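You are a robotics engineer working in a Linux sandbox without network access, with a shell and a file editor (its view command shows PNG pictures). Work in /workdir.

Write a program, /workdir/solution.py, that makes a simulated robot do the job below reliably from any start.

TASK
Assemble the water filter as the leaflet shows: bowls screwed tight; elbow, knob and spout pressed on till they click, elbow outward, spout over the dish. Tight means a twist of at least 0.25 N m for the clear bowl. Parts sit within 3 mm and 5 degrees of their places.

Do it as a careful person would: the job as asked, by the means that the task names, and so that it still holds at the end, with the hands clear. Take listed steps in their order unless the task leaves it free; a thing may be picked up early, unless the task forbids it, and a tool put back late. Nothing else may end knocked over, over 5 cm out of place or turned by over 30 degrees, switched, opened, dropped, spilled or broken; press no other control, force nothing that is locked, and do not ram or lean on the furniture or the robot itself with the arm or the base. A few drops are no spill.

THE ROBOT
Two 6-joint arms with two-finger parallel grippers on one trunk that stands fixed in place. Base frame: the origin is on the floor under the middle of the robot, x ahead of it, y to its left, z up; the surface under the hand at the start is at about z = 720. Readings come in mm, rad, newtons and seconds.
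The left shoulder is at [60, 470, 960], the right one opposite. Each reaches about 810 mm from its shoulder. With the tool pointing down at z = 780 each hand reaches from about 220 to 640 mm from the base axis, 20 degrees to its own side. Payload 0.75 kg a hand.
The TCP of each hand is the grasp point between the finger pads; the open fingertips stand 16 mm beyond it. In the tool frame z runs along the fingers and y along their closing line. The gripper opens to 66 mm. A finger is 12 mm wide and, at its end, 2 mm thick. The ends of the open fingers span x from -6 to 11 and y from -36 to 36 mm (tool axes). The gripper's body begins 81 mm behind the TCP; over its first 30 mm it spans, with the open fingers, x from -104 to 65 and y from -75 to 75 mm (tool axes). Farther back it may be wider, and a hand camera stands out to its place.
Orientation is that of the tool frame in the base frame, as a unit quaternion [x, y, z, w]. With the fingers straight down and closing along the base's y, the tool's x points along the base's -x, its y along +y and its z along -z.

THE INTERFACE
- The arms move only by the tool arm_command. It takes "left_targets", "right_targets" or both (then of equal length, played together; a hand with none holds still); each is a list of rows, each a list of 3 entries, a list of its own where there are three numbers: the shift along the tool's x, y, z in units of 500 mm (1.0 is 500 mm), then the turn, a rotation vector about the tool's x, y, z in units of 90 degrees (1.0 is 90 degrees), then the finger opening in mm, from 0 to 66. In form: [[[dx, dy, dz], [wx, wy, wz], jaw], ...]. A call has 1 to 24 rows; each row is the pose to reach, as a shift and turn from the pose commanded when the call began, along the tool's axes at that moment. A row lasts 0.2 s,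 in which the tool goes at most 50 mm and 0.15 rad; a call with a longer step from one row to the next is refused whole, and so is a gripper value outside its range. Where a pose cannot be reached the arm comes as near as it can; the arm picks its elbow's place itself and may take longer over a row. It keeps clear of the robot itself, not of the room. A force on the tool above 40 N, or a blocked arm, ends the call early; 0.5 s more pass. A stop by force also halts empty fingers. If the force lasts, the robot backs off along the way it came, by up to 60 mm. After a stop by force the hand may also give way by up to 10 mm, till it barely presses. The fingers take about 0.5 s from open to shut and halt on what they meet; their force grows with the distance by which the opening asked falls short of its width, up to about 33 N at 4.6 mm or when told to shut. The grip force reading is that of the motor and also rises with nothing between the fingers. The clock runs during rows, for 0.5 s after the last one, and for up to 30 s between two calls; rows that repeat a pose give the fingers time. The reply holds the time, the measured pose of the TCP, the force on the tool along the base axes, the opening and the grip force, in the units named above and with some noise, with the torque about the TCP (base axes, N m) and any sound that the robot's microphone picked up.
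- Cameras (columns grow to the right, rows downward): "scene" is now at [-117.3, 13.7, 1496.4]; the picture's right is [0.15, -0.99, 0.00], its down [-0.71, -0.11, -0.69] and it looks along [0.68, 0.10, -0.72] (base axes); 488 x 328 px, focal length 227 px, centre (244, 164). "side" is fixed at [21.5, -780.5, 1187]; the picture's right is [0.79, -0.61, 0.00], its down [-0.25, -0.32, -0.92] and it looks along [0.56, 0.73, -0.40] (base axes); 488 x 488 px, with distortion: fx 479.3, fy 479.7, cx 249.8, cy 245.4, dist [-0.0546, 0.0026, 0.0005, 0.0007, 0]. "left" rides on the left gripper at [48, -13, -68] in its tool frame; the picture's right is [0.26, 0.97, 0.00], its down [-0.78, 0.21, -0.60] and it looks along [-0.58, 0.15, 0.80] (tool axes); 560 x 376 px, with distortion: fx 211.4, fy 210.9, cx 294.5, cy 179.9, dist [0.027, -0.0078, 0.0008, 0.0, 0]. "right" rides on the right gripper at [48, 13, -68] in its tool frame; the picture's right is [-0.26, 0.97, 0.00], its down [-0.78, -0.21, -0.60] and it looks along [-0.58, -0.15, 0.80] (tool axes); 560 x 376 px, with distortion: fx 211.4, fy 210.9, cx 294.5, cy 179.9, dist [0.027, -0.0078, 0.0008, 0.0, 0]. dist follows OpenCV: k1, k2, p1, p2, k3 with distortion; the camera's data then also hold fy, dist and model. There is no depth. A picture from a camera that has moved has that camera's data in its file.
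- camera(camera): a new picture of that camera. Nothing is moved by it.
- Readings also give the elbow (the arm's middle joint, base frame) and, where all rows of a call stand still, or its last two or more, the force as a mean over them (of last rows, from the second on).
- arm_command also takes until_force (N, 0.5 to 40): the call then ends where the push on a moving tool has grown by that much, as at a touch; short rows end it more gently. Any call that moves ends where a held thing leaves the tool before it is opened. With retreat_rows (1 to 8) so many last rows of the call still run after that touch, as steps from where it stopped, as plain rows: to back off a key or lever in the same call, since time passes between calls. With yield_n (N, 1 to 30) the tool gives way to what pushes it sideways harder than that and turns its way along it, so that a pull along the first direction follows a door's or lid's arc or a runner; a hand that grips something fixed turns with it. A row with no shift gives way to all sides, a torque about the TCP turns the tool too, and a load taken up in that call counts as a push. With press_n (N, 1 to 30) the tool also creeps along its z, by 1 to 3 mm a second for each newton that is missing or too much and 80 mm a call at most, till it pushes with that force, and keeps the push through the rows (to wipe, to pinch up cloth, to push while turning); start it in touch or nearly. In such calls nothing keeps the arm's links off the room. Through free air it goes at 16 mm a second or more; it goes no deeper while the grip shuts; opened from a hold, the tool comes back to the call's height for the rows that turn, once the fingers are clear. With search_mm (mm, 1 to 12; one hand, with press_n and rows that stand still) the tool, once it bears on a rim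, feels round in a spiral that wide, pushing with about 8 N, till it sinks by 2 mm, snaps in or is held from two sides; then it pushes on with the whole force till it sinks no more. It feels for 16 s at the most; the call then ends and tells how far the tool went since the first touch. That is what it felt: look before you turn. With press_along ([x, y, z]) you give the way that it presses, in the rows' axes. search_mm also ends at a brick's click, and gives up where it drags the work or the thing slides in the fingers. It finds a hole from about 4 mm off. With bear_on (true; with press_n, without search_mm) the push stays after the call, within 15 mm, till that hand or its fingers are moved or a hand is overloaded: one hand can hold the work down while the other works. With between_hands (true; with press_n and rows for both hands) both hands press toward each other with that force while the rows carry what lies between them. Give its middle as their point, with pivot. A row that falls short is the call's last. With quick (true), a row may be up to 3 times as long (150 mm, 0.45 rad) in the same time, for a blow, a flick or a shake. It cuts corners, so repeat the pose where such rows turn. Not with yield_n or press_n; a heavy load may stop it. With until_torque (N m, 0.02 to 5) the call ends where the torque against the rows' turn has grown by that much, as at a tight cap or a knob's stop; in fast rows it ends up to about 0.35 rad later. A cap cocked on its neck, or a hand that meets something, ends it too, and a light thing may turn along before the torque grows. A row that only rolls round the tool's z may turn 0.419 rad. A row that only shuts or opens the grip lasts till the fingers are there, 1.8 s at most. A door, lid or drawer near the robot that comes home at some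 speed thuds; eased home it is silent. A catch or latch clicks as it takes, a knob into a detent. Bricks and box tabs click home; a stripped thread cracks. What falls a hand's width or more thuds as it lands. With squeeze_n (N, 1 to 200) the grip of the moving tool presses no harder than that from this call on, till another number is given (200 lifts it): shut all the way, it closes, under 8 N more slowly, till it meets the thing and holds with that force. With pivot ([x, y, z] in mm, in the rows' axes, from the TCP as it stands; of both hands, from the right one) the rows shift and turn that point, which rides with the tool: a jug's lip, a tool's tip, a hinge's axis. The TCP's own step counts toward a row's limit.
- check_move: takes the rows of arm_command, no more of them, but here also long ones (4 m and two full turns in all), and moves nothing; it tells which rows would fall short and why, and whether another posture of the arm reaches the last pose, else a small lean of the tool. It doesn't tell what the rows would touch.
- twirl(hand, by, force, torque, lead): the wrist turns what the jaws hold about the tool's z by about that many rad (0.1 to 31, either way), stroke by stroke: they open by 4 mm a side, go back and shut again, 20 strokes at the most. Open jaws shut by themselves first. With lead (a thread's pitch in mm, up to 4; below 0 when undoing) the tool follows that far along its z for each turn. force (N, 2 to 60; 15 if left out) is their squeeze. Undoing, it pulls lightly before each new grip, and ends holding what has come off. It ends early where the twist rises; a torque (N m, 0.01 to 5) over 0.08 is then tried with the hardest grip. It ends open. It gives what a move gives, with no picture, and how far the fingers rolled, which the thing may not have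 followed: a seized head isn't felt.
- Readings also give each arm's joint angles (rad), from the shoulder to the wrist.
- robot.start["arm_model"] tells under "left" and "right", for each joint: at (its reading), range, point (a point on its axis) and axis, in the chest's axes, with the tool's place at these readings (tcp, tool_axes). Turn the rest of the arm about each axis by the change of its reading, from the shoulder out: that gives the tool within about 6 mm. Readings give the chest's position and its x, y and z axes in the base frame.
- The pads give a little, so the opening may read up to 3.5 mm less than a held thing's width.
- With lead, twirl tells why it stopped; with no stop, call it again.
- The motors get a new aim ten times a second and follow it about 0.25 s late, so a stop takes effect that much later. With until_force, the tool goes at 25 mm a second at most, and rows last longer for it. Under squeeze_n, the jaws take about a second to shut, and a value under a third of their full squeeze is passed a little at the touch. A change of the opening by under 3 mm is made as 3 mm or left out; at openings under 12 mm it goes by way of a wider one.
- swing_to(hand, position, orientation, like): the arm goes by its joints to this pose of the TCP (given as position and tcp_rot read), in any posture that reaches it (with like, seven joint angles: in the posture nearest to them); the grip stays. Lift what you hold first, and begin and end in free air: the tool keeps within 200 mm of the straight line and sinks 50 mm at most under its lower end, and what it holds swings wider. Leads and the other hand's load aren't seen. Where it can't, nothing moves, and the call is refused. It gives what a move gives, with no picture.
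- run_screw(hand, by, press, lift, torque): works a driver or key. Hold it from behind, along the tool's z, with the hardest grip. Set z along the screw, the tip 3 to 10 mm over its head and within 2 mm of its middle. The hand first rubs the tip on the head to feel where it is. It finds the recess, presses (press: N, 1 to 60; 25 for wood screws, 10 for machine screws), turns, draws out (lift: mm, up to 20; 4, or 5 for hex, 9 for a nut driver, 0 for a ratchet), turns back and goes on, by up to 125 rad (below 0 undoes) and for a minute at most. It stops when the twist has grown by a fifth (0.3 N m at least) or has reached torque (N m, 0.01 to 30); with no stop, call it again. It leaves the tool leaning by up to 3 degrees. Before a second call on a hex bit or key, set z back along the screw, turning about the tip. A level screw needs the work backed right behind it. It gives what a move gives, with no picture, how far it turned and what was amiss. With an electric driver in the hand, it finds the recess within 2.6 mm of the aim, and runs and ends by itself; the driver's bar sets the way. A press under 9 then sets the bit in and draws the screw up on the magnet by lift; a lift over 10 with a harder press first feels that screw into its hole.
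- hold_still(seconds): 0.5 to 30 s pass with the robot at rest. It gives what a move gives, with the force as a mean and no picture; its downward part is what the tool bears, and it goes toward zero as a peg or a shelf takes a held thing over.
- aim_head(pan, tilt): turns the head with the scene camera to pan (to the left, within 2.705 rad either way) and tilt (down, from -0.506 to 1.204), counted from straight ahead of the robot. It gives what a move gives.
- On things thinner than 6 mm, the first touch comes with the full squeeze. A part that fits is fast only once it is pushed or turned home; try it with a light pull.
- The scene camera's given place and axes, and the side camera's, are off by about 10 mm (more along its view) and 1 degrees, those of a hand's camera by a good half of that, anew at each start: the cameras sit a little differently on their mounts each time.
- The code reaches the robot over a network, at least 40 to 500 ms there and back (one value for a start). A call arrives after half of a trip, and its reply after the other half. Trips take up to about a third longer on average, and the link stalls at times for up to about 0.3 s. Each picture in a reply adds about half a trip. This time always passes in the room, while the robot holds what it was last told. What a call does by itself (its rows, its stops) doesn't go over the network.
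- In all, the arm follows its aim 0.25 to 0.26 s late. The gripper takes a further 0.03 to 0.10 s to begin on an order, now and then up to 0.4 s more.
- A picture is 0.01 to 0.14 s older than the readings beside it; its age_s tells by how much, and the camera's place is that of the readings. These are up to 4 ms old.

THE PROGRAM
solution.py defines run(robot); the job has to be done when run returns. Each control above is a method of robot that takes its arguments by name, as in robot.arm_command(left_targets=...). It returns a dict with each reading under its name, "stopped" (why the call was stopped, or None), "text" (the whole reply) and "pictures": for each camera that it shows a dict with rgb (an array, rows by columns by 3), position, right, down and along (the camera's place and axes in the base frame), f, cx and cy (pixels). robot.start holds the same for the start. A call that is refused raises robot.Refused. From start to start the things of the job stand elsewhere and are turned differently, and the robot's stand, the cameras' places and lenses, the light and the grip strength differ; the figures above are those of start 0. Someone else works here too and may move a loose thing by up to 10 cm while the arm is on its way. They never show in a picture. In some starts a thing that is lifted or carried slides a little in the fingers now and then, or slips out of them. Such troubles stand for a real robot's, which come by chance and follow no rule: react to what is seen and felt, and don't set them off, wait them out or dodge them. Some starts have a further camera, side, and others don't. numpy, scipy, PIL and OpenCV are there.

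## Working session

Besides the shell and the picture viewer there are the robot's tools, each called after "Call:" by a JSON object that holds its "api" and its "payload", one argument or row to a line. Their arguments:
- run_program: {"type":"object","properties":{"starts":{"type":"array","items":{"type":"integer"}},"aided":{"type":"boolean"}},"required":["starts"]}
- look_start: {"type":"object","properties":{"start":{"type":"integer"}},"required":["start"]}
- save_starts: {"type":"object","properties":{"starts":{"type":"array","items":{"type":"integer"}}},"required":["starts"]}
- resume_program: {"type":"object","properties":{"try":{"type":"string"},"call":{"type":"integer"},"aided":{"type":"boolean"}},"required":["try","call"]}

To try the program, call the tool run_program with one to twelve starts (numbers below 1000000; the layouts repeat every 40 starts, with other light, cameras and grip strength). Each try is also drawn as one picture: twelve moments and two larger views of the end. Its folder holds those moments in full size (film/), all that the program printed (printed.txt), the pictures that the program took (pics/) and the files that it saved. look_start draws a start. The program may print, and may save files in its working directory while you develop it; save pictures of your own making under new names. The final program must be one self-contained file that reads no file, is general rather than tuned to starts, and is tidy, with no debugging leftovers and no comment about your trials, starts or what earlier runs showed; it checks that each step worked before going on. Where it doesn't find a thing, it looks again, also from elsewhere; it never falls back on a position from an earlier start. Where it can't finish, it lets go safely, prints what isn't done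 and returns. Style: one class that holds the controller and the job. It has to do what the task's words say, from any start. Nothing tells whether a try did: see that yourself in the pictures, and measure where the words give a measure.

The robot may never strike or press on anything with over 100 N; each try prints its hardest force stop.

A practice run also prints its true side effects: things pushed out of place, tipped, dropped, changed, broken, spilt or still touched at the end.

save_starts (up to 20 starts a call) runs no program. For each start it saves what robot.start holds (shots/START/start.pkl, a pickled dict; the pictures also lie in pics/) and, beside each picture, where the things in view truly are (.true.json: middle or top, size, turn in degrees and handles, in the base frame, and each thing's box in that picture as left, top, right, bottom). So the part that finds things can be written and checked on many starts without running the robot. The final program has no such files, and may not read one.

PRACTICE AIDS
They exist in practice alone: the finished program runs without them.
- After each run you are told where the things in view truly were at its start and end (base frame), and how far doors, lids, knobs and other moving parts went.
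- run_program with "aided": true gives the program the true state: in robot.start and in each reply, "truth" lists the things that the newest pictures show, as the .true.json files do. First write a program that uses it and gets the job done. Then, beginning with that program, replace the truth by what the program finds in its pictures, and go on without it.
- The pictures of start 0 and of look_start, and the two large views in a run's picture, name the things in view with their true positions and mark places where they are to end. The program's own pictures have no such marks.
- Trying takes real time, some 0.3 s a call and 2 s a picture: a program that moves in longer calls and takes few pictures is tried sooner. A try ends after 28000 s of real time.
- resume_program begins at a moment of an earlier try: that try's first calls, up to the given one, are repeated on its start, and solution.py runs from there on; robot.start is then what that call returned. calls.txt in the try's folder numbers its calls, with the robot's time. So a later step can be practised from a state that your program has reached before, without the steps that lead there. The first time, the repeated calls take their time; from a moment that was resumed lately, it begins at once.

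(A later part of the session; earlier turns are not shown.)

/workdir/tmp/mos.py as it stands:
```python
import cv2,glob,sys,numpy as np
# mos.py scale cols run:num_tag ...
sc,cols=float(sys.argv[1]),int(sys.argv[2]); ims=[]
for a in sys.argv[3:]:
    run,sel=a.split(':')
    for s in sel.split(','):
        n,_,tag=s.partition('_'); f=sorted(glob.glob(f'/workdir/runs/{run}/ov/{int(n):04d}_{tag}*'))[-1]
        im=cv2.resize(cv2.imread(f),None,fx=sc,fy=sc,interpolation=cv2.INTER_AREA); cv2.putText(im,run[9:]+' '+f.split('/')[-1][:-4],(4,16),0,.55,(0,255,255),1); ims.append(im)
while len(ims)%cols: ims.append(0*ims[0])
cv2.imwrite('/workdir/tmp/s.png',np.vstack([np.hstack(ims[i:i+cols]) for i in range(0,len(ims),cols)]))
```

Call:
{"api": "run_program", "payload": {
  "starts": [260,261,262,263,264,265,266,269,270,273],
  "aided": true
}}

```text
start 260: the program ran to its end; ended at 1809 s after 884 calls; force stops 0; side effects: none; picture: runs/052_start260/film.png
truly, at the start (base frame, mm): red seal ring middle [364.0, 27.0, 734.0], turned -90.0 degrees; sediment candle middle [591.0, 177.0, 767.0], turned 104.0 degrees; red seal ring middle [362.0, -64.0, 734.0], turned -92.0 degrees; carbon candle middle [322.0, 204.0, 767.0], turned -3.0 degrees; red seal ring middle [366.0, -144.0, 734.0], turned -89.0 degrees; ceramic candle middle [345.0, 121.0, 767.0], turned 58.0 degrees; drip dish middle [369.0, -432.0, 732.0], turned 96.0 degrees; drip grid middle [368.0, -246.0, 727.0], turned 90.0 degrees; clear bowl middle [414.0, 196.0, 748.0], turned 3.0 degrees; clear bowl middle [562.0, 356.0, 748.0], turned 57.0 degrees; clear bowl middle [343.0, 305.0, 748.0], turned 115.0 degrees; blue inlet elbow middle [569.0, -186.0, 729.0], turned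 -16.0 degrees; green knob middle [563.0, -115.0, 730.0], turned 23.0 degrees; chrome spout middle [635.0, -494.0, 730.0], turned -43.0 degrees; filter base middle [475.0, -98.0, 746.0], turned -90.0 degrees; leaflet middle [757.0, -67.0, 853.0], turned -98.0 degrees
truly, at the end (base frame, mm): red seal ring middle [470.0, 35.0, 750.0], turned -132.0 degrees; sediment candle middle [470.0, 35.0, 795.0], turned 89.0 degrees; red seal ring middle [468.0, -140.0, 750.0], turned -65.0 degrees; carbon candle middle [469.0, -52.0, 795.0], turned 143.0 degrees; red seal ring middle [470.0, -52.0, 750.0], turned -76.0 degrees; ceramic candle middle [468.0, -139.0, 795.0], turned 94.0 degrees; drip dish middle [467.0, -284.0, 743.0], turned 116.0 degrees; drip grid middle [467.0, -284.0, 756.0], turned 113.0 degrees; clear bowl middle [468.0, -139.0, 801.0], turned -72.0 degrees; clear bowl middle [470.0, 35.0, 801.0], turned 70.0 degrees; clear bowl middle [469.0, -52.0, 801.0], turned 146.0 degrees; blue inlet elbow middle [471.0, 108.0, 765.0], turned -90.0 degrees; green knob middle [440.0, -212.0, 759.0], turned 50.0 degrees; chrome spout middle [482.0, -246.0, 827.0], turned -90.0 degrees
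Mishap: the arm cannot go there.
calls 880 real 2592s cpu 72s sim 1796.5 mem 296

start 261: the program ran to its end; ended at 1793 s after 1042 calls; force stops 0; side effects: none; picture: runs/052_start261/film.png
truly, at the start (base frame, mm): red seal ring middle [367.0, 167.0, 734.0], turned -93.0 degrees; sediment candle middle [369.0, 369.0, 767.0], turned -67.0 degrees; red seal ring middle [364.0, 90.0, 734.0], turned -90.0 degrees; carbon candle middle [387.0, 465.0, 767.0], turned 50.0 degrees; red seal ring middle [364.0, 3.0, 734.0], turned -90.0 degrees; ceramic candle middle [580.0, 123.0, 767.0], turned 138.0 degrees; drip dish middle [677.0, -222.0, 732.0], turned -171.0 degrees; drip grid middle [446.0, -242.0, 727.0], turned -136.0 degrees; clear bowl middle [651.0, 415.0, 748.0], turned -158.0 degrees; clear bowl middle [347.0, 253.0, 748.0], turned -167.0 degrees; clear bowl middle [473.0, 342.0, 748.0], turned 134.0 degrees; blue inlet elbow middle [581.0, -118.0, 729.0], turned 129.0 degrees; green knob middle [579.0, -45.0, 730.0], turned 64.0 degrees; chrome spout middle [334.0, -261.0, 726.0], turned 65.0 degrees; filter base middle [475.0, 52.0, 746.0], turned -90.0 degrees
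truly, at the end (base frame, mm): red seal ring middle [462.0, 15.0, 750.0], turned 89.0 degrees; sediment candle middle [463.0, 190.0, 795.0], turned -77.0 degrees; red seal ring middle [463.0, 104.0, 750.0], turned -121.0 degrees; carbon candle middle [462.0, 102.0, 795.0], turned -11.0 degrees; red seal ring middle [462.0, 189.0, 750.0], turned 65.0 degrees; ceramic candle middle [462.0, 15.0, 795.0], turned -149.0 degrees; drip dish middle [462.0, -128.0, 743.0], turned 163.0 degrees; drip grid middle [461.0, -127.0, 756.0], turned -109.0 degrees; clear bowl middle [463.0, 190.0, 801.0], turned -168.0 degrees; clear bowl middle [462.0, 103.0, 801.0], turned -154.0 degrees; clear bowl middle [462.0, 16.0, 801.0], turned 154.0 degrees; blue inlet elbow middle [463.0, 263.0, 765.0], turned -90.0 degrees; green knob middle [434.0, -57.0, 759.0], turned -11.0 degrees; chrome spout middle [475.0, -91.0, 827.0], turned -91.0 degrees
Mishap: the load has slipped out of the fingers.
Mishap: the elbow is not where it was.
Mishap: the load has slipped out of the fingers.
Mishap: the fingers missed the spout.
Mishap: the fingers missed the spout.
Mishap: the fingers missed the spout.
calls 1038 real 2642s cpu 108s sim 1781.9 mem 304

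start 262: the program ran to its end; ended at 1524 s after 902 calls; force stops 0; side effects: none; picture: runs/052_start262/film.png
truly, at the start (base frame, mm): red seal ring middle [268.0, 182.0, 734.0], turned -89.0 degrees; sediment candle middle [536.0, 495.0, 767.0], turned 127.0 degrees; red seal ring middle [262.0, 94.0, 734.0], turned -89.0 degrees; carbon candle middle [313.0, 448.0, 767.0], turned -134.0 degrees; red seal ring middle [260.0, 0.0, 734.0], turned -89.0 degrees; ceramic candle middle [286.0, 336.0, 767.0], turned 158.0 degrees; drip dish middle [542.0, -244.0, 732.0], turned 164.0 degrees; drip grid middle [260.0, -131.0, 727.0], turned 141.0 degrees; clear bowl middle [553.0, 374.0, 748.0], turned 113.0 degrees; clear bowl middle [415.0, 497.0, 748.0], turned 172.0 degrees; clear bowl middle [394.0, 380.0, 748.0], turned -87.0 degrees; blue inlet elbow middle [378.0, -388.0, 729.0], turned -116.0 degrees; green knob middle [472.0, -66.0, 730.0], turned -116.0 degrees; chrome spout middle [266.0, -299.0, 730.0], turned 173.0 degrees; filter base middle [375.0, 52.0, 746.0], turned -90.0 degrees; leaflet middle [667.0, 72.0, 853.0], turned -100.0 degrees
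truly, at the end (base frame, mm): red seal ring middle [366.0, 191.0, 750.0], turned -147.0 degrees; sediment candle middle [367.0, 190.0, 795.0], turned 81.0 degrees; red seal ring middle [366.0, 17.0, 750.0], turned -141.0 degrees; carbon candle middle [367.0, 103.0, 795.0], turned 166.0 degrees; red seal ring middle [365.0, 103.0, 750.0], turned -151.0 degrees; ceramic candle middle [365.0, 17.0, 795.0], turned 29.0 degrees; drip dish middle [366.0, -127.0, 743.0], turned -167.0 degrees; drip grid middle [365.0, -128.0, 756.0], turned 155.0 degrees; clear bowl middle [367.0, 191.0, 801.0], turned 43.0 degrees; clear bowl middle [366.0, 17.0, 801.0], turned 145.0 degrees; clear bowl middle [366.0, 104.0, 801.0], turned 33.0 degrees; blue inlet elbow middle [368.0, 264.0, 765.0], turned -95.0 degrees; green knob middle [338.0, -56.0, 759.0], turned -100.0 degrees; chrome spout middle [379.0, -90.0, 827.0], turned -91.0 degrees
Mishap: the arm cannot go there.
Mishap: the load has slipped out of the fingers.
calls 898 real 2398s cpu 80s sim 1513.5 mem 307

start 263: the program ran to its end; ended at 1738 s after 1017 calls; force stops 0; side effects: none; picture: runs/052_start263/film.png
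truly, at the start (base frame, mm): red seal ring middle [311.0, 17.0, 734.0], turned -91.0 degrees; sediment candle middle [543.0, 87.0, 767.0], turned -45.0 degrees; red seal ring middle [314.0, -60.0, 734.0], turned -90.0 degrees; carbon candle middle [413.0, 350.0, 767.0], turned 145.0 degrees; red seal ring middle [316.0, -155.0, 734.0], turned -90.0 degrees; ceramic candle middle [314.0, 174.0, 767.0], turned 145.0 degrees; drip dish middle [426.0, -523.0, 732.0], turned 68.0 degrees; drip grid middle [331.0, -496.0, 727.0], turned -11.0 degrees; clear bowl middle [432.0, 206.0, 748.0], turned -19.0 degrees; clear bowl middle [610.0, 189.0, 748.0], turned 22.0 degrees; clear bowl middle [526.0, -30.0, 748.0], turned -120.0 degrees; blue inlet elbow middle [307.0, -302.0, 729.0], turned 49.0 degrees; green knob middle [517.0, -162.0, 730.0], turned -175.0 degrees; chrome spout middle [688.0, -373.0, 730.0], turned 12.0 degrees; filter base middle [425.0, -98.0, 746.0], turned -90.0 degrees; leaflet middle [719.0, -108.0, 853.0], turned -82.0 degrees
truly, at the end (base frame, mm): red seal ring middle [409.0, 37.0, 750.0], turned -33.0 degrees; sediment candle middle [410.0, 37.0, 795.0], turned -73.0 degrees; red seal ring middle [412.0, -137.0, 750.0], turned -47.0 degrees; carbon candle middle [410.0, -50.0, 795.0], turned -67.0 degrees; red seal ring middle [411.0, -50.0, 750.0], turned -18.0 degrees; ceramic candle middle [412.0, -137.0, 795.0], turned 179.0 degrees; drip dish middle [413.0, -281.0, 743.0], turned 113.0 degrees; drip grid middle [413.0, -281.0, 756.0], turned 67.0 degrees; clear bowl middle [411.0, -50.0, 801.0], turned 147.0 degrees; clear bowl middle [412.0, -137.0, 801.0], turned 31.0 degrees; clear bowl middle [410.0, 37.0, 801.0], turned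 -153.0 degrees; blue inlet elbow middle [409.0, 110.0, 765.0], turned -88.0 degrees; green knob middle [384.0, -210.0, 759.0], turned -157.0 degrees; chrome spout middle [427.0, -244.0, 827.0], turned -89.0 degrees
Mishap: the carbon does not go into its seat.
Mishap: the bowl is not where it was.
Mishap: the elbow is not where it was.
calls 1013 real 2609s cpu 106s sim 1726.7 mem 292

start 264: the program ran to its end; ended at 1459 s after 885 calls; force stops 0; side effects: none; picture: runs/052_start264/film.png
truly, at the start (base frame, mm): red seal ring middle [364.0, 127.0, 734.0], turned -90.0 degrees; sediment candle middle [459.0, 289.0, 767.0], turned -124.0 degrees; red seal ring middle [364.0, 45.0, 734.0], turned -95.0 degrees; carbon candle middle [393.0, 369.0, 767.0], turned -84.0 degrees; red seal ring middle [364.0, -47.0, 734.0], turned -90.0 degrees; ceramic candle middle [353.0, 247.0, 767.0], turned -122.0 degrees; drip dish middle [386.0, -282.0, 732.0], turned 163.0 degrees; drip grid middle [683.0, -346.0, 727.0], turned -6.0 degrees; clear bowl middle [607.0, 266.0, 748.0], turned 71.0 degrees; clear bowl middle [487.0, 376.0, 748.0], turned -87.0 degrees; clear bowl middle [628.0, 397.0, 748.0], turned -71.0 degrees; blue inlet elbow middle [346.0, -142.0, 729.0], turned -64.0 degrees; green knob middle [427.0, -369.0, 730.0], turned -150.0 degrees; chrome spout middle [565.0, -386.0, 734.0], turned -75.0 degrees; filter base middle [475.0, 2.0, 746.0], turned -90.0 degrees; leaflet middle [715.0, -41.0, 853.0], turned -89.0 degrees
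truly, at the end (base frame, mm): red seal ring middle [462.0, 53.0, 750.0], turned -90.0 degrees; sediment candle middle [460.0, 140.0, 795.0], turned 176.0 degrees; red seal ring middle [460.0, 142.0, 750.0], turned -147.0 degrees; carbon candle middle [461.0, 54.0, 795.0], turned -83.0 degrees; red seal ring middle [463.0, -34.0, 750.0], turned -51.0 degrees; ceramic candle middle [463.0, -33.0, 795.0], turned 60.0 degrees; drip dish middle [467.0, -177.0, 743.0], turned 165.0 degrees; drip grid middle [466.0, -177.0, 756.0], turned -21.0 degrees; clear bowl middle [461.0, 54.0, 801.0], turned -153.0 degrees; clear bowl middle [459.0, 141.0, 801.0], turned 75.0 degrees; clear bowl middle [463.0, -33.0, 801.0], turned 148.0 degrees; blue inlet elbow middle [458.0, 214.0, 765.0], turned -89.0 degrees; green knob middle [437.0, -107.0, 759.0], turned -95.0 degrees; chrome spout middle [479.0, -140.0, 827.0], turned -89.0 degrees
calls 880 real 2384s cpu 64s sim 1445.3 mem 294

start 265: the program ran to its end; ended at 1716 s after 906 calls; force stops 0; side effects: none; picture: runs/052_start265/film.png
truly, at the start (base frame, mm): red seal ring middle [264.0, 27.0, 734.0], turned -90.0 degrees; sediment candle middle [491.0, 9.0, 767.0], turned 120.0 degrees; red seal ring middle [265.0, -54.0, 734.0], turned -90.0 degrees; carbon candle middle [310.0, 198.0, 767.0], turned -4.0 degrees; red seal ring middle [264.0, -147.0, 734.0], turned -90.0 degrees; ceramic candle middle [491.0, 197.0, 767.0], turned 9.0 degrees; drip dish middle [601.0, -406.0, 732.0], turned 174.0 degrees; drip grid middle [251.0, -260.0, 727.0], turned 125.0 degrees; clear bowl middle [613.0, 278.0, 748.0], turned -174.0 degrees; clear bowl middle [446.0, 410.0, 748.0], turned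 -153.0 degrees; clear bowl middle [401.0, 229.0, 748.0], turned 126.0 degrees; blue inlet elbow middle [509.0, -257.0, 729.0], turned -133.0 degrees; green knob middle [292.0, -478.0, 730.0], turned -122.0 degrees; chrome spout middle [427.0, -459.0, 735.0], turned -126.0 degrees; filter base middle [375.0, -98.0, 746.0], turned -90.0 degrees; leaflet middle [646.0, -94.0, 853.0], turned -89.0 degrees
truly, at the end (base frame, mm): red seal ring middle [370.0, 40.0, 750.0], turned -131.0 degrees; sediment candle middle [371.0, 40.0, 795.0], turned 150.0 degrees; red seal ring middle [372.0, -47.0, 750.0], turned -46.0 degrees; carbon candle middle [373.0, -47.0, 795.0], turned 95.0 degrees; red seal ring middle [375.0, -135.0, 750.0], turned -31.0 degrees; ceramic candle middle [375.0, -134.0, 795.0], turned 94.0 degrees; drip dish middle [376.0, -279.0, 743.0], turned 178.0 degrees; drip grid middle [376.0, -279.0, 756.0], turned 121.0 degrees; clear bowl middle [371.0, 40.0, 801.0], turned 45.0 degrees; clear bowl middle [372.0, -47.0, 801.0], turned -168.0 degrees; clear bowl middle [374.0, -134.0, 801.0], turned 98.0 degrees; blue inlet elbow middle [369.0, 113.0, 765.0], turned -88.0 degrees; green knob middle [347.0, -208.0, 759.0], turned 160.0 degrees; chrome spout middle [364.0, -182.0, 832.0], turned -174.0 degrees
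Mishap: the load has slipped out of the fingers.
Mishap: the elbow is not where it was.
Mishap: the spout is not where it was.
Mishap: the spout is not where it was.
Mishap: the spout is not where it was.
Mishap: the fingers missed the spout.
Mishap: the spout is not where it was.
Mishap: the fingers missed the spout.
GAVE UP the fingers missed the spout
calls 899 real 2420s cpu 113s sim 1705.7 mem 295

start 266: the program ran to its end; ended at 1705 s after 978 calls; force stops 0; side effects: none; picture: runs/052_start266/film.png
truly, at the start (base frame, mm): red seal ring middle [368.0, 29.0, 734.0], turned -89.0 degrees; sediment candle middle [641.0, 292.0, 767.0], turned 150.0 degrees; red seal ring middle [364.0, -60.0, 734.0], turned -90.0 degrees; carbon candle middle [617.0, 188.0, 767.0], turned 79.0 degrees; red seal ring middle [364.0, -147.0, 734.0], turned -90.0 degrees; ceramic candle middle [340.0, 308.0, 767.0], turned 31.0 degrees; drip dish middle [366.0, -422.0, 732.0], turned -52.0 degrees; drip grid middle [746.0, -411.0, 727.0], turned 88.0 degrees; clear bowl middle [387.0, 194.0, 748.0], turned -45.0 degrees; clear bowl middle [456.0, 365.0, 748.0], turned 124.0 degrees; clear bowl middle [551.0, 165.0, 748.0], turned -62.0 degrees; blue inlet elbow middle [440.0, -438.0, 729.0], turned 28.0 degrees; green knob middle [338.0, -303.0, 730.0], turned 44.0 degrees; chrome spout middle [545.0, -294.0, 730.0], turned 100.0 degrees; filter base middle [475.0, -98.0, 746.0], turned -90.0 degrees; leaflet middle [722.0, -105.0, 853.0], turned -91.0 degrees
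truly, at the end (base frame, mm): red seal ring middle [471.0, 35.0, 750.0], turned -163.0 degrees; sediment candle middle [472.0, 35.0, 795.0], turned -94.0 degrees; red seal ring middle [472.0, -52.0, 750.0], turned -48.0 degrees; carbon candle middle [472.0, -52.0, 795.0], turned 52.0 degrees; red seal ring middle [473.0, -139.0, 750.0], turned -44.0 degrees; ceramic candle middle [472.0, -139.0, 795.0], turned -64.0 degrees; drip dish middle [475.0, -283.0, 743.0], turned -6.0 degrees; drip grid middle [475.0, -282.0, 756.0], turned 152.0 degrees; clear bowl middle [472.0, -52.0, 801.0], turned 154.0 degrees; clear bowl middle [471.0, 35.0, 801.0], turned 26.0 degrees; clear bowl middle [473.0, -139.0, 801.0], turned 117.0 degrees; blue inlet elbow middle [470.0, 108.0, 765.0], turned -88.0 degrees; green knob middle [446.0, -212.0, 759.0], turned 77.0 degrees; chrome spout middle [486.0, -245.0, 827.0], turned -93.0 degrees
Mishap: the arm cannot go there.
calls 974 real 2640s cpu 117s sim 1694.1 mem 295

start 269: the program ran to its end; ended at 2058 s after 1031 calls; force stops 0; side effects: none; picture: runs/052_start269/film.png
truly, at the start (base frame, mm): red seal ring middle [363.0, 82.0, 734.0], turned -93.0 degrees; sediment candle middle [566.0, 317.0, 767.0], turned -5.0 degrees; red seal ring middle [361.0, -7.0, 734.0], turned -88.0 degrees; carbon candle middle [336.0, 201.0, 767.0], turned 105.0 degrees; red seal ring middle [361.0, -100.0, 734.0], turned -90.0 degrees; ceramic candle middle [599.0, 31.0, 767.0], turned 113.0 degrees; drip dish middle [590.0, -88.0, 732.0], turned -159.0 degrees; drip grid middle [487.0, -390.0, 727.0], turned 163.0 degrees; clear bowl middle [688.0, 265.0, 748.0], turned -178.0 degrees; clear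 bowl middle [476.0, 287.0, 748.0], turned -71.0 degrees; clear bowl middle [589.0, 181.0, 769.0], turned -73.0 degrees; blue inlet elbow middle [577.0, -228.0, 729.0], turned 68.0 degrees; green knob middle [292.0, -215.0, 730.0], turned 10.0 degrees; chrome spout middle [643.0, -436.0, 733.0], turned -115.0 degrees; filter base middle [475.0, -48.0, 746.0], turned -90.0 degrees
truly, at the end (base frame, mm): red seal ring middle [463.0, 90.0, 750.0], turned 146.0 degrees; sediment candle middle [464.0, 90.0, 795.0], turned -23.0 degrees; red seal ring middle [466.0, -84.0, 750.0], turned 46.0 degrees; carbon candle middle [465.0, 3.0, 795.0], turned -114.0 degrees; red seal ring middle [464.0, 2.0, 750.0], turned -41.0 degrees; ceramic candle middle [467.0, -84.0, 795.0], turned 146.0 degrees; drip dish middle [469.0, -228.0, 743.0], turned -128.0 degrees; drip grid middle [468.0, -228.0, 756.0], turned -157.0 degrees; clear bowl middle [465.0, 3.0, 801.0], turned 177.0 degrees; clear bowl middle [466.0, -84.0, 801.0], turned 146.0 degrees; clear bowl middle [464.0, 90.0, 801.0], turned -107.0 degrees; blue inlet elbow middle [462.0, 163.0, 765.0], turned -89.0 degrees; green knob middle [439.0, -158.0, 759.0], turned 22.0 degrees; chrome spout middle [482.0, -191.0, 827.0], turned -89.0 degrees
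Mishap: the spout does not show where it should in the fingers.
Mishap: the arm cannot go there.
Mishap: the spout does not show where it should in the fingers.
calls 1027 real 2940s cpu 99s sim 2044.7 mem 294

start 270: the program ran to its end; ended at 1589 s after 953 calls; force stops 0; side effects: none; picture: runs/052_start270/film.png
truly, at the start (base frame, mm): red seal ring middle [368.0, 123.0, 734.0], turned -90.0 degrees; sediment candle middle [600.0, 345.0, 767.0], turned 47.0 degrees; red seal ring middle [365.0, 29.0, 734.0], turned -88.0 degrees; carbon candle middle [570.0, 497.0, 767.0], turned 67.0 degrees; red seal ring middle [364.0, -47.0, 734.0], turned -90.0 degrees; ceramic candle middle [577.0, 24.0, 767.0], turned 11.0 degrees; drip dish middle [347.0, -347.0, 732.0], turned 90.0 degrees; drip grid middle [445.0, -319.0, 727.0], turned 140.0 degrees; clear bowl middle [337.0, 293.0, 748.0], turned 89.0 degrees; clear bowl middle [495.0, 384.0, 748.0], turned 172.0 degrees; clear bowl middle [358.0, 407.0, 748.0], turned 12.0 degrees; blue inlet elbow middle [602.0, -426.0, 729.0], turned -17.0 degrees; green knob middle [388.0, -174.0, 730.0], turned -140.0 degrees; chrome spout middle [517.0, -409.0, 735.0], turned -67.0 degrees; filter base middle [475.0, 2.0, 746.0], turned -90.0 degrees; leaflet middle [754.0, 5.0, 853.0], turned -79.0 degrees
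truly, at the end (base frame, mm): red seal ring middle [466.0, -36.0, 750.0], turned -50.0 degrees; sediment candle middle [463.0, 138.0, 795.0], turned 38.0 degrees; red seal ring middle [463.0, 138.0, 750.0], turned 177.0 degrees; carbon candle middle [465.0, 51.0, 795.0], turned 81.0 degrees; red seal ring middle [464.0, 51.0, 750.0], turned -136.0 degrees; ceramic candle middle [466.0, -36.0, 795.0], turned 70.0 degrees; drip dish middle [468.0, -181.0, 743.0], turned 110.0 degrees; drip grid middle [468.0, -181.0, 756.0], turned -173.0 degrees; clear bowl middle [462.0, 138.0, 801.0], turned 57.0 degrees; clear bowl middle [464.0, 51.0, 801.0], turned -117.0 degrees; clear bowl middle [465.0, -36.0, 801.0], turned 9.0 degrees; blue inlet elbow middle [461.0, 211.0, 765.0], turned -88.0 degrees; green knob middle [439.0, -110.0, 759.0], turned -112.0 degrees; chrome spout middle [481.0, -142.0, 827.0], turned -90.0 degrees
Mishap: the load has slipped out of the fingers.
Mishap: the bowl is not where it was.
calls 949 real 2530s cpu 59s sim 1578.0 mem 290

start 273: the program ran to its end; ended at 1411 s after 782 calls; force stops 0; side effects: none; picture: runs/052_start273/film.png
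truly, at the start (base frame, mm): red seal ring middle [364.0, 34.0, 734.0], turned -88.0 degrees; sediment candle middle [357.0, 127.0, 767.0], turned -135.0 degrees; red seal ring middle [362.0, -54.0, 734.0], turned -88.0 degrees; carbon candle middle [388.0, 423.0, 767.0], turned -113.0 degrees; red seal ring middle [364.0, -147.0, 734.0], turned -90.0 degrees; ceramic candle middle [437.0, 265.0, 767.0], turned 70.0 degrees; drip dish middle [636.0, -423.0, 732.0], turned 101.0 degrees; drip grid middle [344.0, -336.0, 727.0], turned 49.0 degrees; clear bowl middle [716.0, 166.0, 748.0], turned -57.0 degrees; clear bowl middle [588.0, 213.0, 748.0], turned 93.0 degrees; clear bowl middle [328.0, 297.0, 748.0], turned -37.0 degrees; blue inlet elbow middle [580.0, -275.0, 729.0], turned -135.0 degrees; green knob middle [586.0, -153.0, 730.0], turned -121.0 degrees; chrome spout middle [448.0, -429.0, 730.0], turned 179.0 degrees; filter base middle [475.0, -98.0, 746.0], turned -90.0 degrees; leaflet middle [725.0, -161.0, 853.0], turned -92.0 degrees
truly, at the end (base frame, mm): red seal ring middle [471.0, 37.0, 750.0], turned 41.0 degrees; sediment candle middle [471.0, 37.0, 795.0], turned 88.0 degrees; red seal ring middle [471.0, -137.0, 750.0], turned -143.0 degrees; carbon candle middle [471.0, -50.0, 795.0], turned -128.0 degrees; red seal ring middle [471.0, -50.0, 750.0], turned -41.0 degrees; ceramic candle middle [472.0, -137.0, 795.0], turned 175.0 degrees; drip dish middle [636.0, -423.0, 732.0], turned 101.0 degrees; drip grid middle [344.0, -336.0, 727.0], turned 49.0 degrees; clear bowl middle [800.0, 211.0, 748.0], turned -163.0 degrees; clear bowl middle [471.0, -50.0, 801.0], turned -29.0 degrees; clear bowl middle [470.0, 37.0, 801.0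], turned 176.0 degrees; blue inlet elbow middle [580.0, -275.0, 729.0], turned -135.0 degrees; green knob middle [586.0, -153.0, 730.0], turned -121.0 degrees; chrome spout middle [448.0, -429.0, 730.0], turned 179.0 degrees
Mishap: the load has slipped out of the fingers.
Mishap: the bowl is not where it was.
Mishap: the bowl is not where it was.
Mishap: no hand can bring the bowl to its seat.
Mishap: no hand can bring the bowl to its seat.
Mishap: no hand can bring the bowl to its seat.
Mishap: no hand can bring the bowl to its seat.
Mishap: no hand can bring the bowl to its seat.
Mishap: no hand can bring the bowl to its seat.
GAVE UP no hand can bring the bowl to its seat
calls 780 real 1891s cpu 133s sim 1397.9 mem 293
```

```bash
cd /workdir; grep -n "checkpoint" runs/052_start265/log.txt | tail -3; grep -n checkpoint runs/052_start273/log.txt | tail -2; awk '/checkpoint step 13/{f=1} f' runs/052_start265/log.txt | grep -v settled | cut -c1-150 | head -60
```

```text
373:#719 checkpoint step 11
390:#741 checkpoint step 12
407:#761 checkpoint step 13
233:#502 checkpoint step 7
332:#680 checkpoint step 8
#761 checkpoint step 13
#761 move spout right 1.99 43.37 54.00 20 True
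#763 close spout 0.94 59 [2.75 -0.53 -4.4 0.20 -0.92 0.09]
#765 close spout 0.75 44 [-0.34 0.25 -0.31 0.13 0.26 -0.02]
#768 gripped [21.2] [31.2]
#770 held spout 0.52 26 [0.45 -0.71 0.11 1.23 -0.37 0.20] [21.2]
#774 swing 0.35 0.65 -1.91 [-0.16 -0.77 2.34 -1.52 -1.58 3.0]
#775 held spout 0.47 23 [0.20 -0.48 0.03 1.19 0.21 0.05] [21.2]
#775 base 0.95 62 [0.69 1.18 0.71 -0.03 -0.01 0.04]
#778 lowered spout [0.20 0.00 20.9 0.10 0.24 0.20] [0.30 0.70 1.10] None
#780 lowered spout [-0.53 -1.37 7.3 -0.11 0.35 0.41] [-4.0 -2.40 5.4] None
#780 lowered spout [-0.53 -1.37 7.3 -0.11 0.35 0.41] [-4.0 -2.40 5.4] None
#780 lowered spout [-0.53 -1.37 7.3 -0.11 0.35 0.41] [-4.0 -2.40 5.4] None
#782 swing 0.31 0.59 10.82 [-0.91 2.75 0.34 10.7 1.83 0.80]
#782 lowered spout [1.56 -1.21 0.89 10.1 3.7 1.26] [-2.00 -0.20 4.5] None
#782 lowered spout [1.56 -1.21 0.89 10.1 3.7 1.26] [-2.00 -0.20 4.5] None
#795 base 0.94 149 [0.04 -1.63 -0.42 -0.03 -0.09 0.11]
#795 inspect spout 0.40 202 [-0.15 0.08 -0.32 0.46 0.62 -141.2]
#795 turn right 1.02 [-142.0 0.00] 9.46 True
#798 close spout 0.33 29 [0.01 0.02 -0.02 -0.04 0.01 0.59]
#798 trouble the spout is not where it was
#804 base 0.96 162 [0.44 1.38 1.06 -0.06 0.04 -0.09]
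#811 base 0.94 113 [-0.13 -0.95 0.10 0.06 0.03 -0.10]
#811 inspect spout 0.37 188 [0.11 -0.06 -0.83 -0.54 0.69 -139.5]
#811 turn right 1.01 [-140.2 0.00] 10.30 True
#814 close spout 0.24 20 [-0.00 -0.25 0.01 0.32 0.01 -1.19]
#814 trouble the spout is not where it was
#820 base 0.97 176 [-0.82 -0.14 1.01 -0.12 -0.08 -0.06]
#827 base 0.92 114 [0.54 0.16 0.57 0.00 0.01 0.10]
#827 inspect spout 0.39 196 [-0.21 -0.12 0.59 0.67 -0.08 -136.9]
#827 turn right 0.99 [-137.6 0.00] 9.55 True
#830 close spout 0.40 34 [0.07 -0.24 -0.02 0.19 0.03 1.88]
#832 close spout 0.34 30 [0.08 0.50 -0.04 -0.33 0.08 -1.27]
#832 trouble the spout is not where it was
#838 base 0.98 203 [-0.37 0.61 2.07 -0.18 0.08 -0.00]
#845 base 0.87 135 [-0.04 -0.41 0.17 -0.02 0.01 0.13]
#845 inspect spout 0.39 197 [-0.10 0.14 -0.95 -0.21 0.33 -140.3]
#845 turn right 1.01 [-141.0 0.00] 10.06 True
#848 close spout 0.42 36 [0.00 -0.21 0.02 0.31 -0.01 0.62]
#850 close spout 0.37 32 [0.04 -0.02 -0.01 -0.11 0.06 0.35]
#853 gripped [0.00] [24.1]
#853 trouble the fingers missed the spout
#863 base 0.94 142 [0.52 0.18 0.84 -0.09 0.07 -0.11]
#870 base 0.91 135 [-0.76 -0.11 1.03 -0.01 -0.07 0.11]
#870 inspect spout 0.37 189 [-0.35 0.06 -0.78 0.60 -0.63 -132.3]
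#870 turn right 0.95 [-133.0 0.00] 9.74 True
#872 close spout 0.38 33 [-0.02 -0.43 0.03 0.39 0.00 1.27]
#874 close spout 0.32 28 [0.02 0.00 0.02 -0.01 0.02 0.55]
#874 trouble the spout is not where it was
#884 base 0.97 148 [0.95 0.29 0.87 0.01 0.00 -0.15]
#891 base 0.94 103 [-0.65 -0.87 0.57 0.02 0.04 0.07]
#891 inspect spout 0.37 190 [-0.18 0.03 0.98 -0.18 1.09 -138.0]
#891 turn right 1.00 [-138.7 0.00] 9.89 True
#894 close spout 0.47 40 [-0.03 -0.20 -0.03 0.14 0.01 0.45]
#896 close spout 0.36 31 [0.05 0.01 -0.04 -0.02 0.09 0.18]
#899 gripped [0.00] [23.7]
#899 trouble the fingers missed the spout
```

```bash
cd /workdir && awk '/checkpoint step 8/{f=1} f' runs/052_start273/log.txt | grep -v settled | cut -c1-150 | head -50;  awk '/checkpoint step 9/{f=1} /checkpoint step 10/{f=0} f' runs/052_start262/log.txt | cut -c1-150 | head -50
```

```text
#680 checkpoint step 8
#680 trouble no hand can bring the bowl to its seat
#689 base 0.83 395 [-0.50 -1.30 0.13 0.05 -0.11 -0.07]
#700 found bowl 1.29 0.77 [778.5 258.8 753.7 0.91 1.43 -0.86]
#700 trouble no hand can bring the bowl to its seat
#708 base 0.93 281 [0.49 0.52 0.11 0.05 -0.09 -0.07]
#720 found bowl 1.30 0.79 [778.5 258.8 753.8 0.90 1.43 -0.86]
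#720 trouble no hand can bring the bowl to its seat
#729 base 0.94 423 [-0.03 0.06 0.06 0.01 -0.09 0.01]
#741 found bowl 1.24 0.74 [778.3 258.9 754.1 0.91 1.43 -0.86]
#741 trouble no hand can bring the bowl to its seat
#750 base 0.94 448 [0.44 -0.00 -0.29 0.16 -0.04 -0.08]
#760 found bowl 1.36 0.83 [778.3 258.9 753.6 0.90 1.43 -0.86]
#760 trouble no hand can bring the bowl to its seat
#768 base 0.97 402 [-0.08 0.09 -0.02 0.13 -0.04 0.12]
#780 found bowl 1.28 0.76 [778.2 258.8 753.6 0.90 1.43 -0.86]
#780 trouble no hand can bring the bowl to its seat
#649 checkpoint step 9
#649 move elbow right 10.66 43.57 45.00 36 False
#653 close elbow 0.87 84 [0.69 1.05 -0.55 -2.90 -0.68 -3.4]
#655 close elbow 0.81 74 [0.64 -0.26 -0.32 -1.08 0.08 -1.24]
#657 trouble the arm cannot go there
#670 base 0.74 300 [-0.29 -0.25 0.06 0.04 -0.01 0.03]
#680 found elbow 1.18 0.79 [387.4 -402.0 728.8 -1.48 -0.83 0.93]
#680 move elbow right 13.52 32.58 60.00 36 False
#683 close elbow 0.88 101 [0.22 0.08 -0.07 0.39 -0.24 1.02]
#685 close elbow 0.93 108 [-0.07 -0.21 -0.29 0.00 -0.12 0.66]
#689 settled 3 [0.43 0.10 0.38 -0.09 -0.21 0.42]
#691 gripped [33.8] [32.6]
#693 held elbow 0.99 91 [0.20 0.37 1.30 0.90 -0.93 0.54] [33.8]
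#695 trouble the load has slipped out of the fingers
#706 base 0.59 214 [0.30 0.03 -0.01 -0.02 -0.01 0.12]
#717 found elbow 1.13 0.74 [479.2 -516.3 729.8 -0.25 -2.24 2.16]
#717 move elbow right 8.69 47.38 45.00 36 False
#720 close elbow 0.97 92 [-0.79 1.51 -0.42 0.78 2.67 -0.72]
#722 close elbow 0.79 72 [-0.19 -0.11 0.27 -0.25 0.16 -0.17]
#724 settled 1 [0.66 -0.10 0.56 0.13 -0.15 0.26]
#725 gripped [34.2] [32.9]
#727 held elbow 0.84 62 [-0.12 -0.75 -0.79 -0.20 -0.17 0.03] [34.2]
#730 held elbow 0.89 67 [-0.05 0.27 -0.29 0.11 -0.23 0.06] [34.2]
#733 settled 1 [-1.65 -1.56 -0.90 -0.00 0.00 0.18]
#737 move elbow left 0.98 30.00 30.00 19 True
#741 close elbow 0.86 92 [2.55 1.03 0.16 -0.05 -0.05 -0.37]
#743 close elbow 0.77 87 [0.62 -0.14 0.00 -0.15 -0.74 0.48]
#748 settled 4 [0.77 0.69 0.83 0.47 -0.27 0.15]
#749 gripped [17.9] [32.7]
#751 held elbow 0.85 66 [-0.18 -0.09 -0.50 0.00 0.97 -0.35] [17.9]
#753 held elbow 0.58 48 [0.62 -0.28 0.14 0.66 -0.07 -2.76] [17.9]
#753 base 0.98 55 [-0.13 0.29 0.26 0.02 -0.11 -0.12]
#757 settled 2 [0.28 -0.46 0.31 -0.34 0.14 0.01]
#757 lowered elbow [0.47 0.25 20.7 -0.13 -0.35 -0.01] [-1.50 1.40 0.80] None
#759 lowered elbow [-0.40 -0.67 13.1 -0.34 -0.33 -0.13] [-1.20 0.70 0.90] None
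#760 lowered elbow [-0.29 -0.77 6.0 -0.68 0.18 -0.63] [0.40 -0.10 0.20] stopped in row 7 (left hand): it sank and bears again, or is held from two sid
#760 lowered elbow [-0.29 -0.77 6.0 -0.68 0.18 -0.63] [0.40 -0.10 0.20] stopped in row 7 (left hand): it sank and bears again, or is held from two sid
#761 push 10 [0.60 -0.40 9.8] [364.4 256.1 784.2] False None
#762 push 18 [3.4 -1.90 11.9] [363.9 257.7 779.3] False None
#763 push 24 [5.4 -4.9 18.0] [364.3 257.6 778.1] True None
#768 base 0.98 54 [-0.84 0.43 0.69 0.03 -0.01 0.26]
#768 inspect elbow 0.84 87 [-0.02 -0.18 0.11 -0.44 -0.32 -3.6]
#768 truth base [366.0, 57.0] -90.0 elbow[2, 207, 45] y-95 t0
```

```bash
cd /workdir && ls runs/052_start265/ov | tail -42 | head -22 | tr '\n' ' '; python3 tmp/mos.py 0.55 3 052_start265:775_held,052_start265:774_swing,052_start265:782_swing,052_start265:795_inspect,052_start265:798_close,052_start265:850_close; awk '/checkpoint step 7/{f=1} /checkpoint step 8/{f=0} f' runs/052_start273/log.txt | grep -v 'settled\|tighten\|stroke\|base' | cut -c1-150 | head -50;  awk '/checkpoint surveyed/{f=1} /checkpoint cleared/{f=0} f' runs/052_start273/log.txt | grep -v 'settled\|tighten\|stroke\|base' | cut -c1-150 | head -50
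```

```text
0741_inspect.jpg 0743_close.jpg 0745_close.jpg 0750_held.jpg 0752_base.jpg 0752_held.jpg 0761_base.jpg 0761_inspect.jpg 0763_close.jpg 0765_close.jpg 0770_held.jpg 0774_swing.jpg 0775_base.jpg 0775_held.jpg 0782_swing.jpg 0795_base.jpg 0795_inspect.jpg 0798_close.jpg 0804_base.jpg 0811_base.jpg 0811_inspect.jpg 0814_close.jpg #502 checkpoint step 7
#502 move bowl left 6.56 44.56 43.00 58 False
#504 close bowl 0.05 10 [0.18 -1.24 -2.32 -1.78 0.02 -0.07]
#504 trouble the bowl is not where it was
#527 found bowl 1.31 0.83 [668.6 174.3 752.3 -1.34 1.16 1.30]
#527 move bowl left 1.22 34.96 60.00 52 True
#529 close bowl 0.76 164 [1.07 -0.47 -0.54 -0.40 -0.34 -0.01]
#531 close bowl 0.60 131 [0.12 0.46 -0.34 0.13 0.11 0.00]
#535 gripped [50.7] [32.9]
#537 held bowl 0.60 124 [-0.41 -1.22 -1.07 -1.03 -0.39 0.00] [50.7]
#539 held bowl 0.46 94 [-0.10 0.09 0.91 0.10 0.30 -0.01] [50.7]
#544 lowered bowl [0.01 -0.90 16.8 -0.24 -0.33 -0.19] [1.20 -0.30 0.20] None
#546 lowered bowl [0.24 -2.08 9.1 -0.50 -0.80 -0.54] [-3.0 5.2 5.7] None
#546 lowered bowl [0.24 -2.08 9.1 -0.50 -0.80 -0.54] [-3.0 5.2 5.7] None
#546 lowered bowl [0.24 -2.08 9.1 -0.50 -0.80 -0.54] [-3.0 5.2 5.7] None
#680 inspect bowl 0.31 51 [-0.57 -0.77 -1.52 -0.36 -1.05 0.11]
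#93 checkpoint surveyedTraceback (most recent call last):
  File "/workdir/tmp/mos.py", line 5, in <module>
    run,sel=a.split(':')
    ^^^^^^^
ValueError: too many values to unpack (expected 2)
```

View /workdir/tmp/s.png

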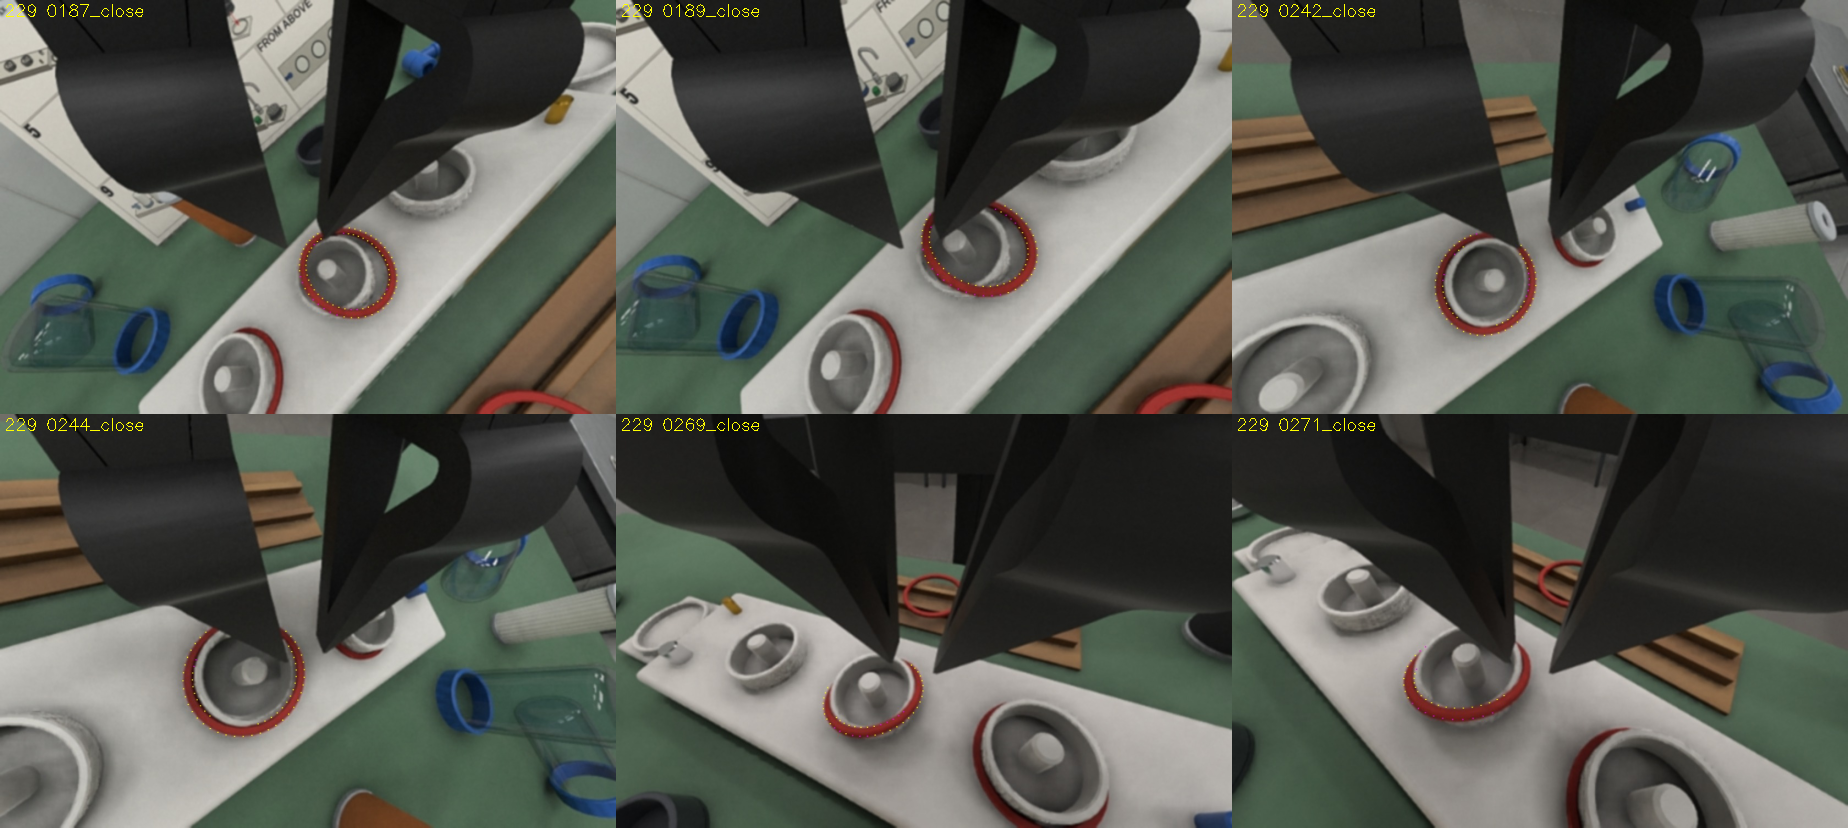

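```bash
cd /workdir && python3 tmp/mos.py 0.55 3 052_start265:775_held,774_swing,782_swing,795_inspect,798_close,850_close; awk '/checkpoint step 6/{f=1} /checkpoint step 7/{f=0} f' runs/052_start273/log.txt | grep -v 'settled\|tighten\|stroke\|base' | cut -c1-150 | head -50; grep 'found bowl' runs/052_start273/log.txt | head -4
```

```text
#368 checkpoint step 6
#368 move bowl left 1.00 31.46 60.00 52 True
#371 close bowl 0.00 0 [0.00 0.00 0.00 0.00 0.00 0.00]
#371 trouble the bowl is not where it was
#393 found bowl 1.29 0.82 [780.6 258.8 751.3 0.90 1.43 -0.85]
#393 move bowl left 2.14 32.33 60.00 58 True
#395 close bowl 0.68 121 [2.13 -1.27 0.63 0.21 0.27 0.01]
#397 close bowl 0.62 109 [0.85 -0.19 0.12 -0.44 -0.30 -0.01]
#400 gripped [57.0] [33.3]
#402 held bowl 0.68 75 [-0.66 -0.18 -1.51 0.39 2.22 0.06] [57.0]
#404 held bowl 0.35 36 [0.03 -0.01 1.42 -0.63 -2.82 -0.01] [57.0]
#408 lowered bowl [0.16 -0.77 17.9 -0.41 0.69 0.14] [-1.30 1.50 0.80] None
#410 lowered bowl [-0.33 -0.26 8.1 -0.25 0.89 -0.16] [-6.9 6.1 5.0] None
#410 lowered bowl [-0.33 -0.26 8.1 -0.25 0.89 -0.16] [-6.9 6.1 5.0] None
#410 lowered bowl [-0.33 -0.26 8.1 -0.25 0.89 -0.16] [-6.9 6.1 5.0] None
#502 inspect bowl 0.31 50 [-0.22 0.32 -3.2 -0.19 -1.21 -0.01]
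#93 found bowl 1.35 0.86 [288.0 329.1 750.0 0.51 1.55 -0.49]
#93 found bowl 1.28 0.79 [591.5 166.3 751.2 -1.28 1.19 1.25]
#93 found bowl 1.25 0.76 [688.8 210.2 753.3 0.79 1.47 -0.76]
#393 found bowl 1.29 0.82 [780.6 258.8 751.3 0.90 1.43 -0.85]
```

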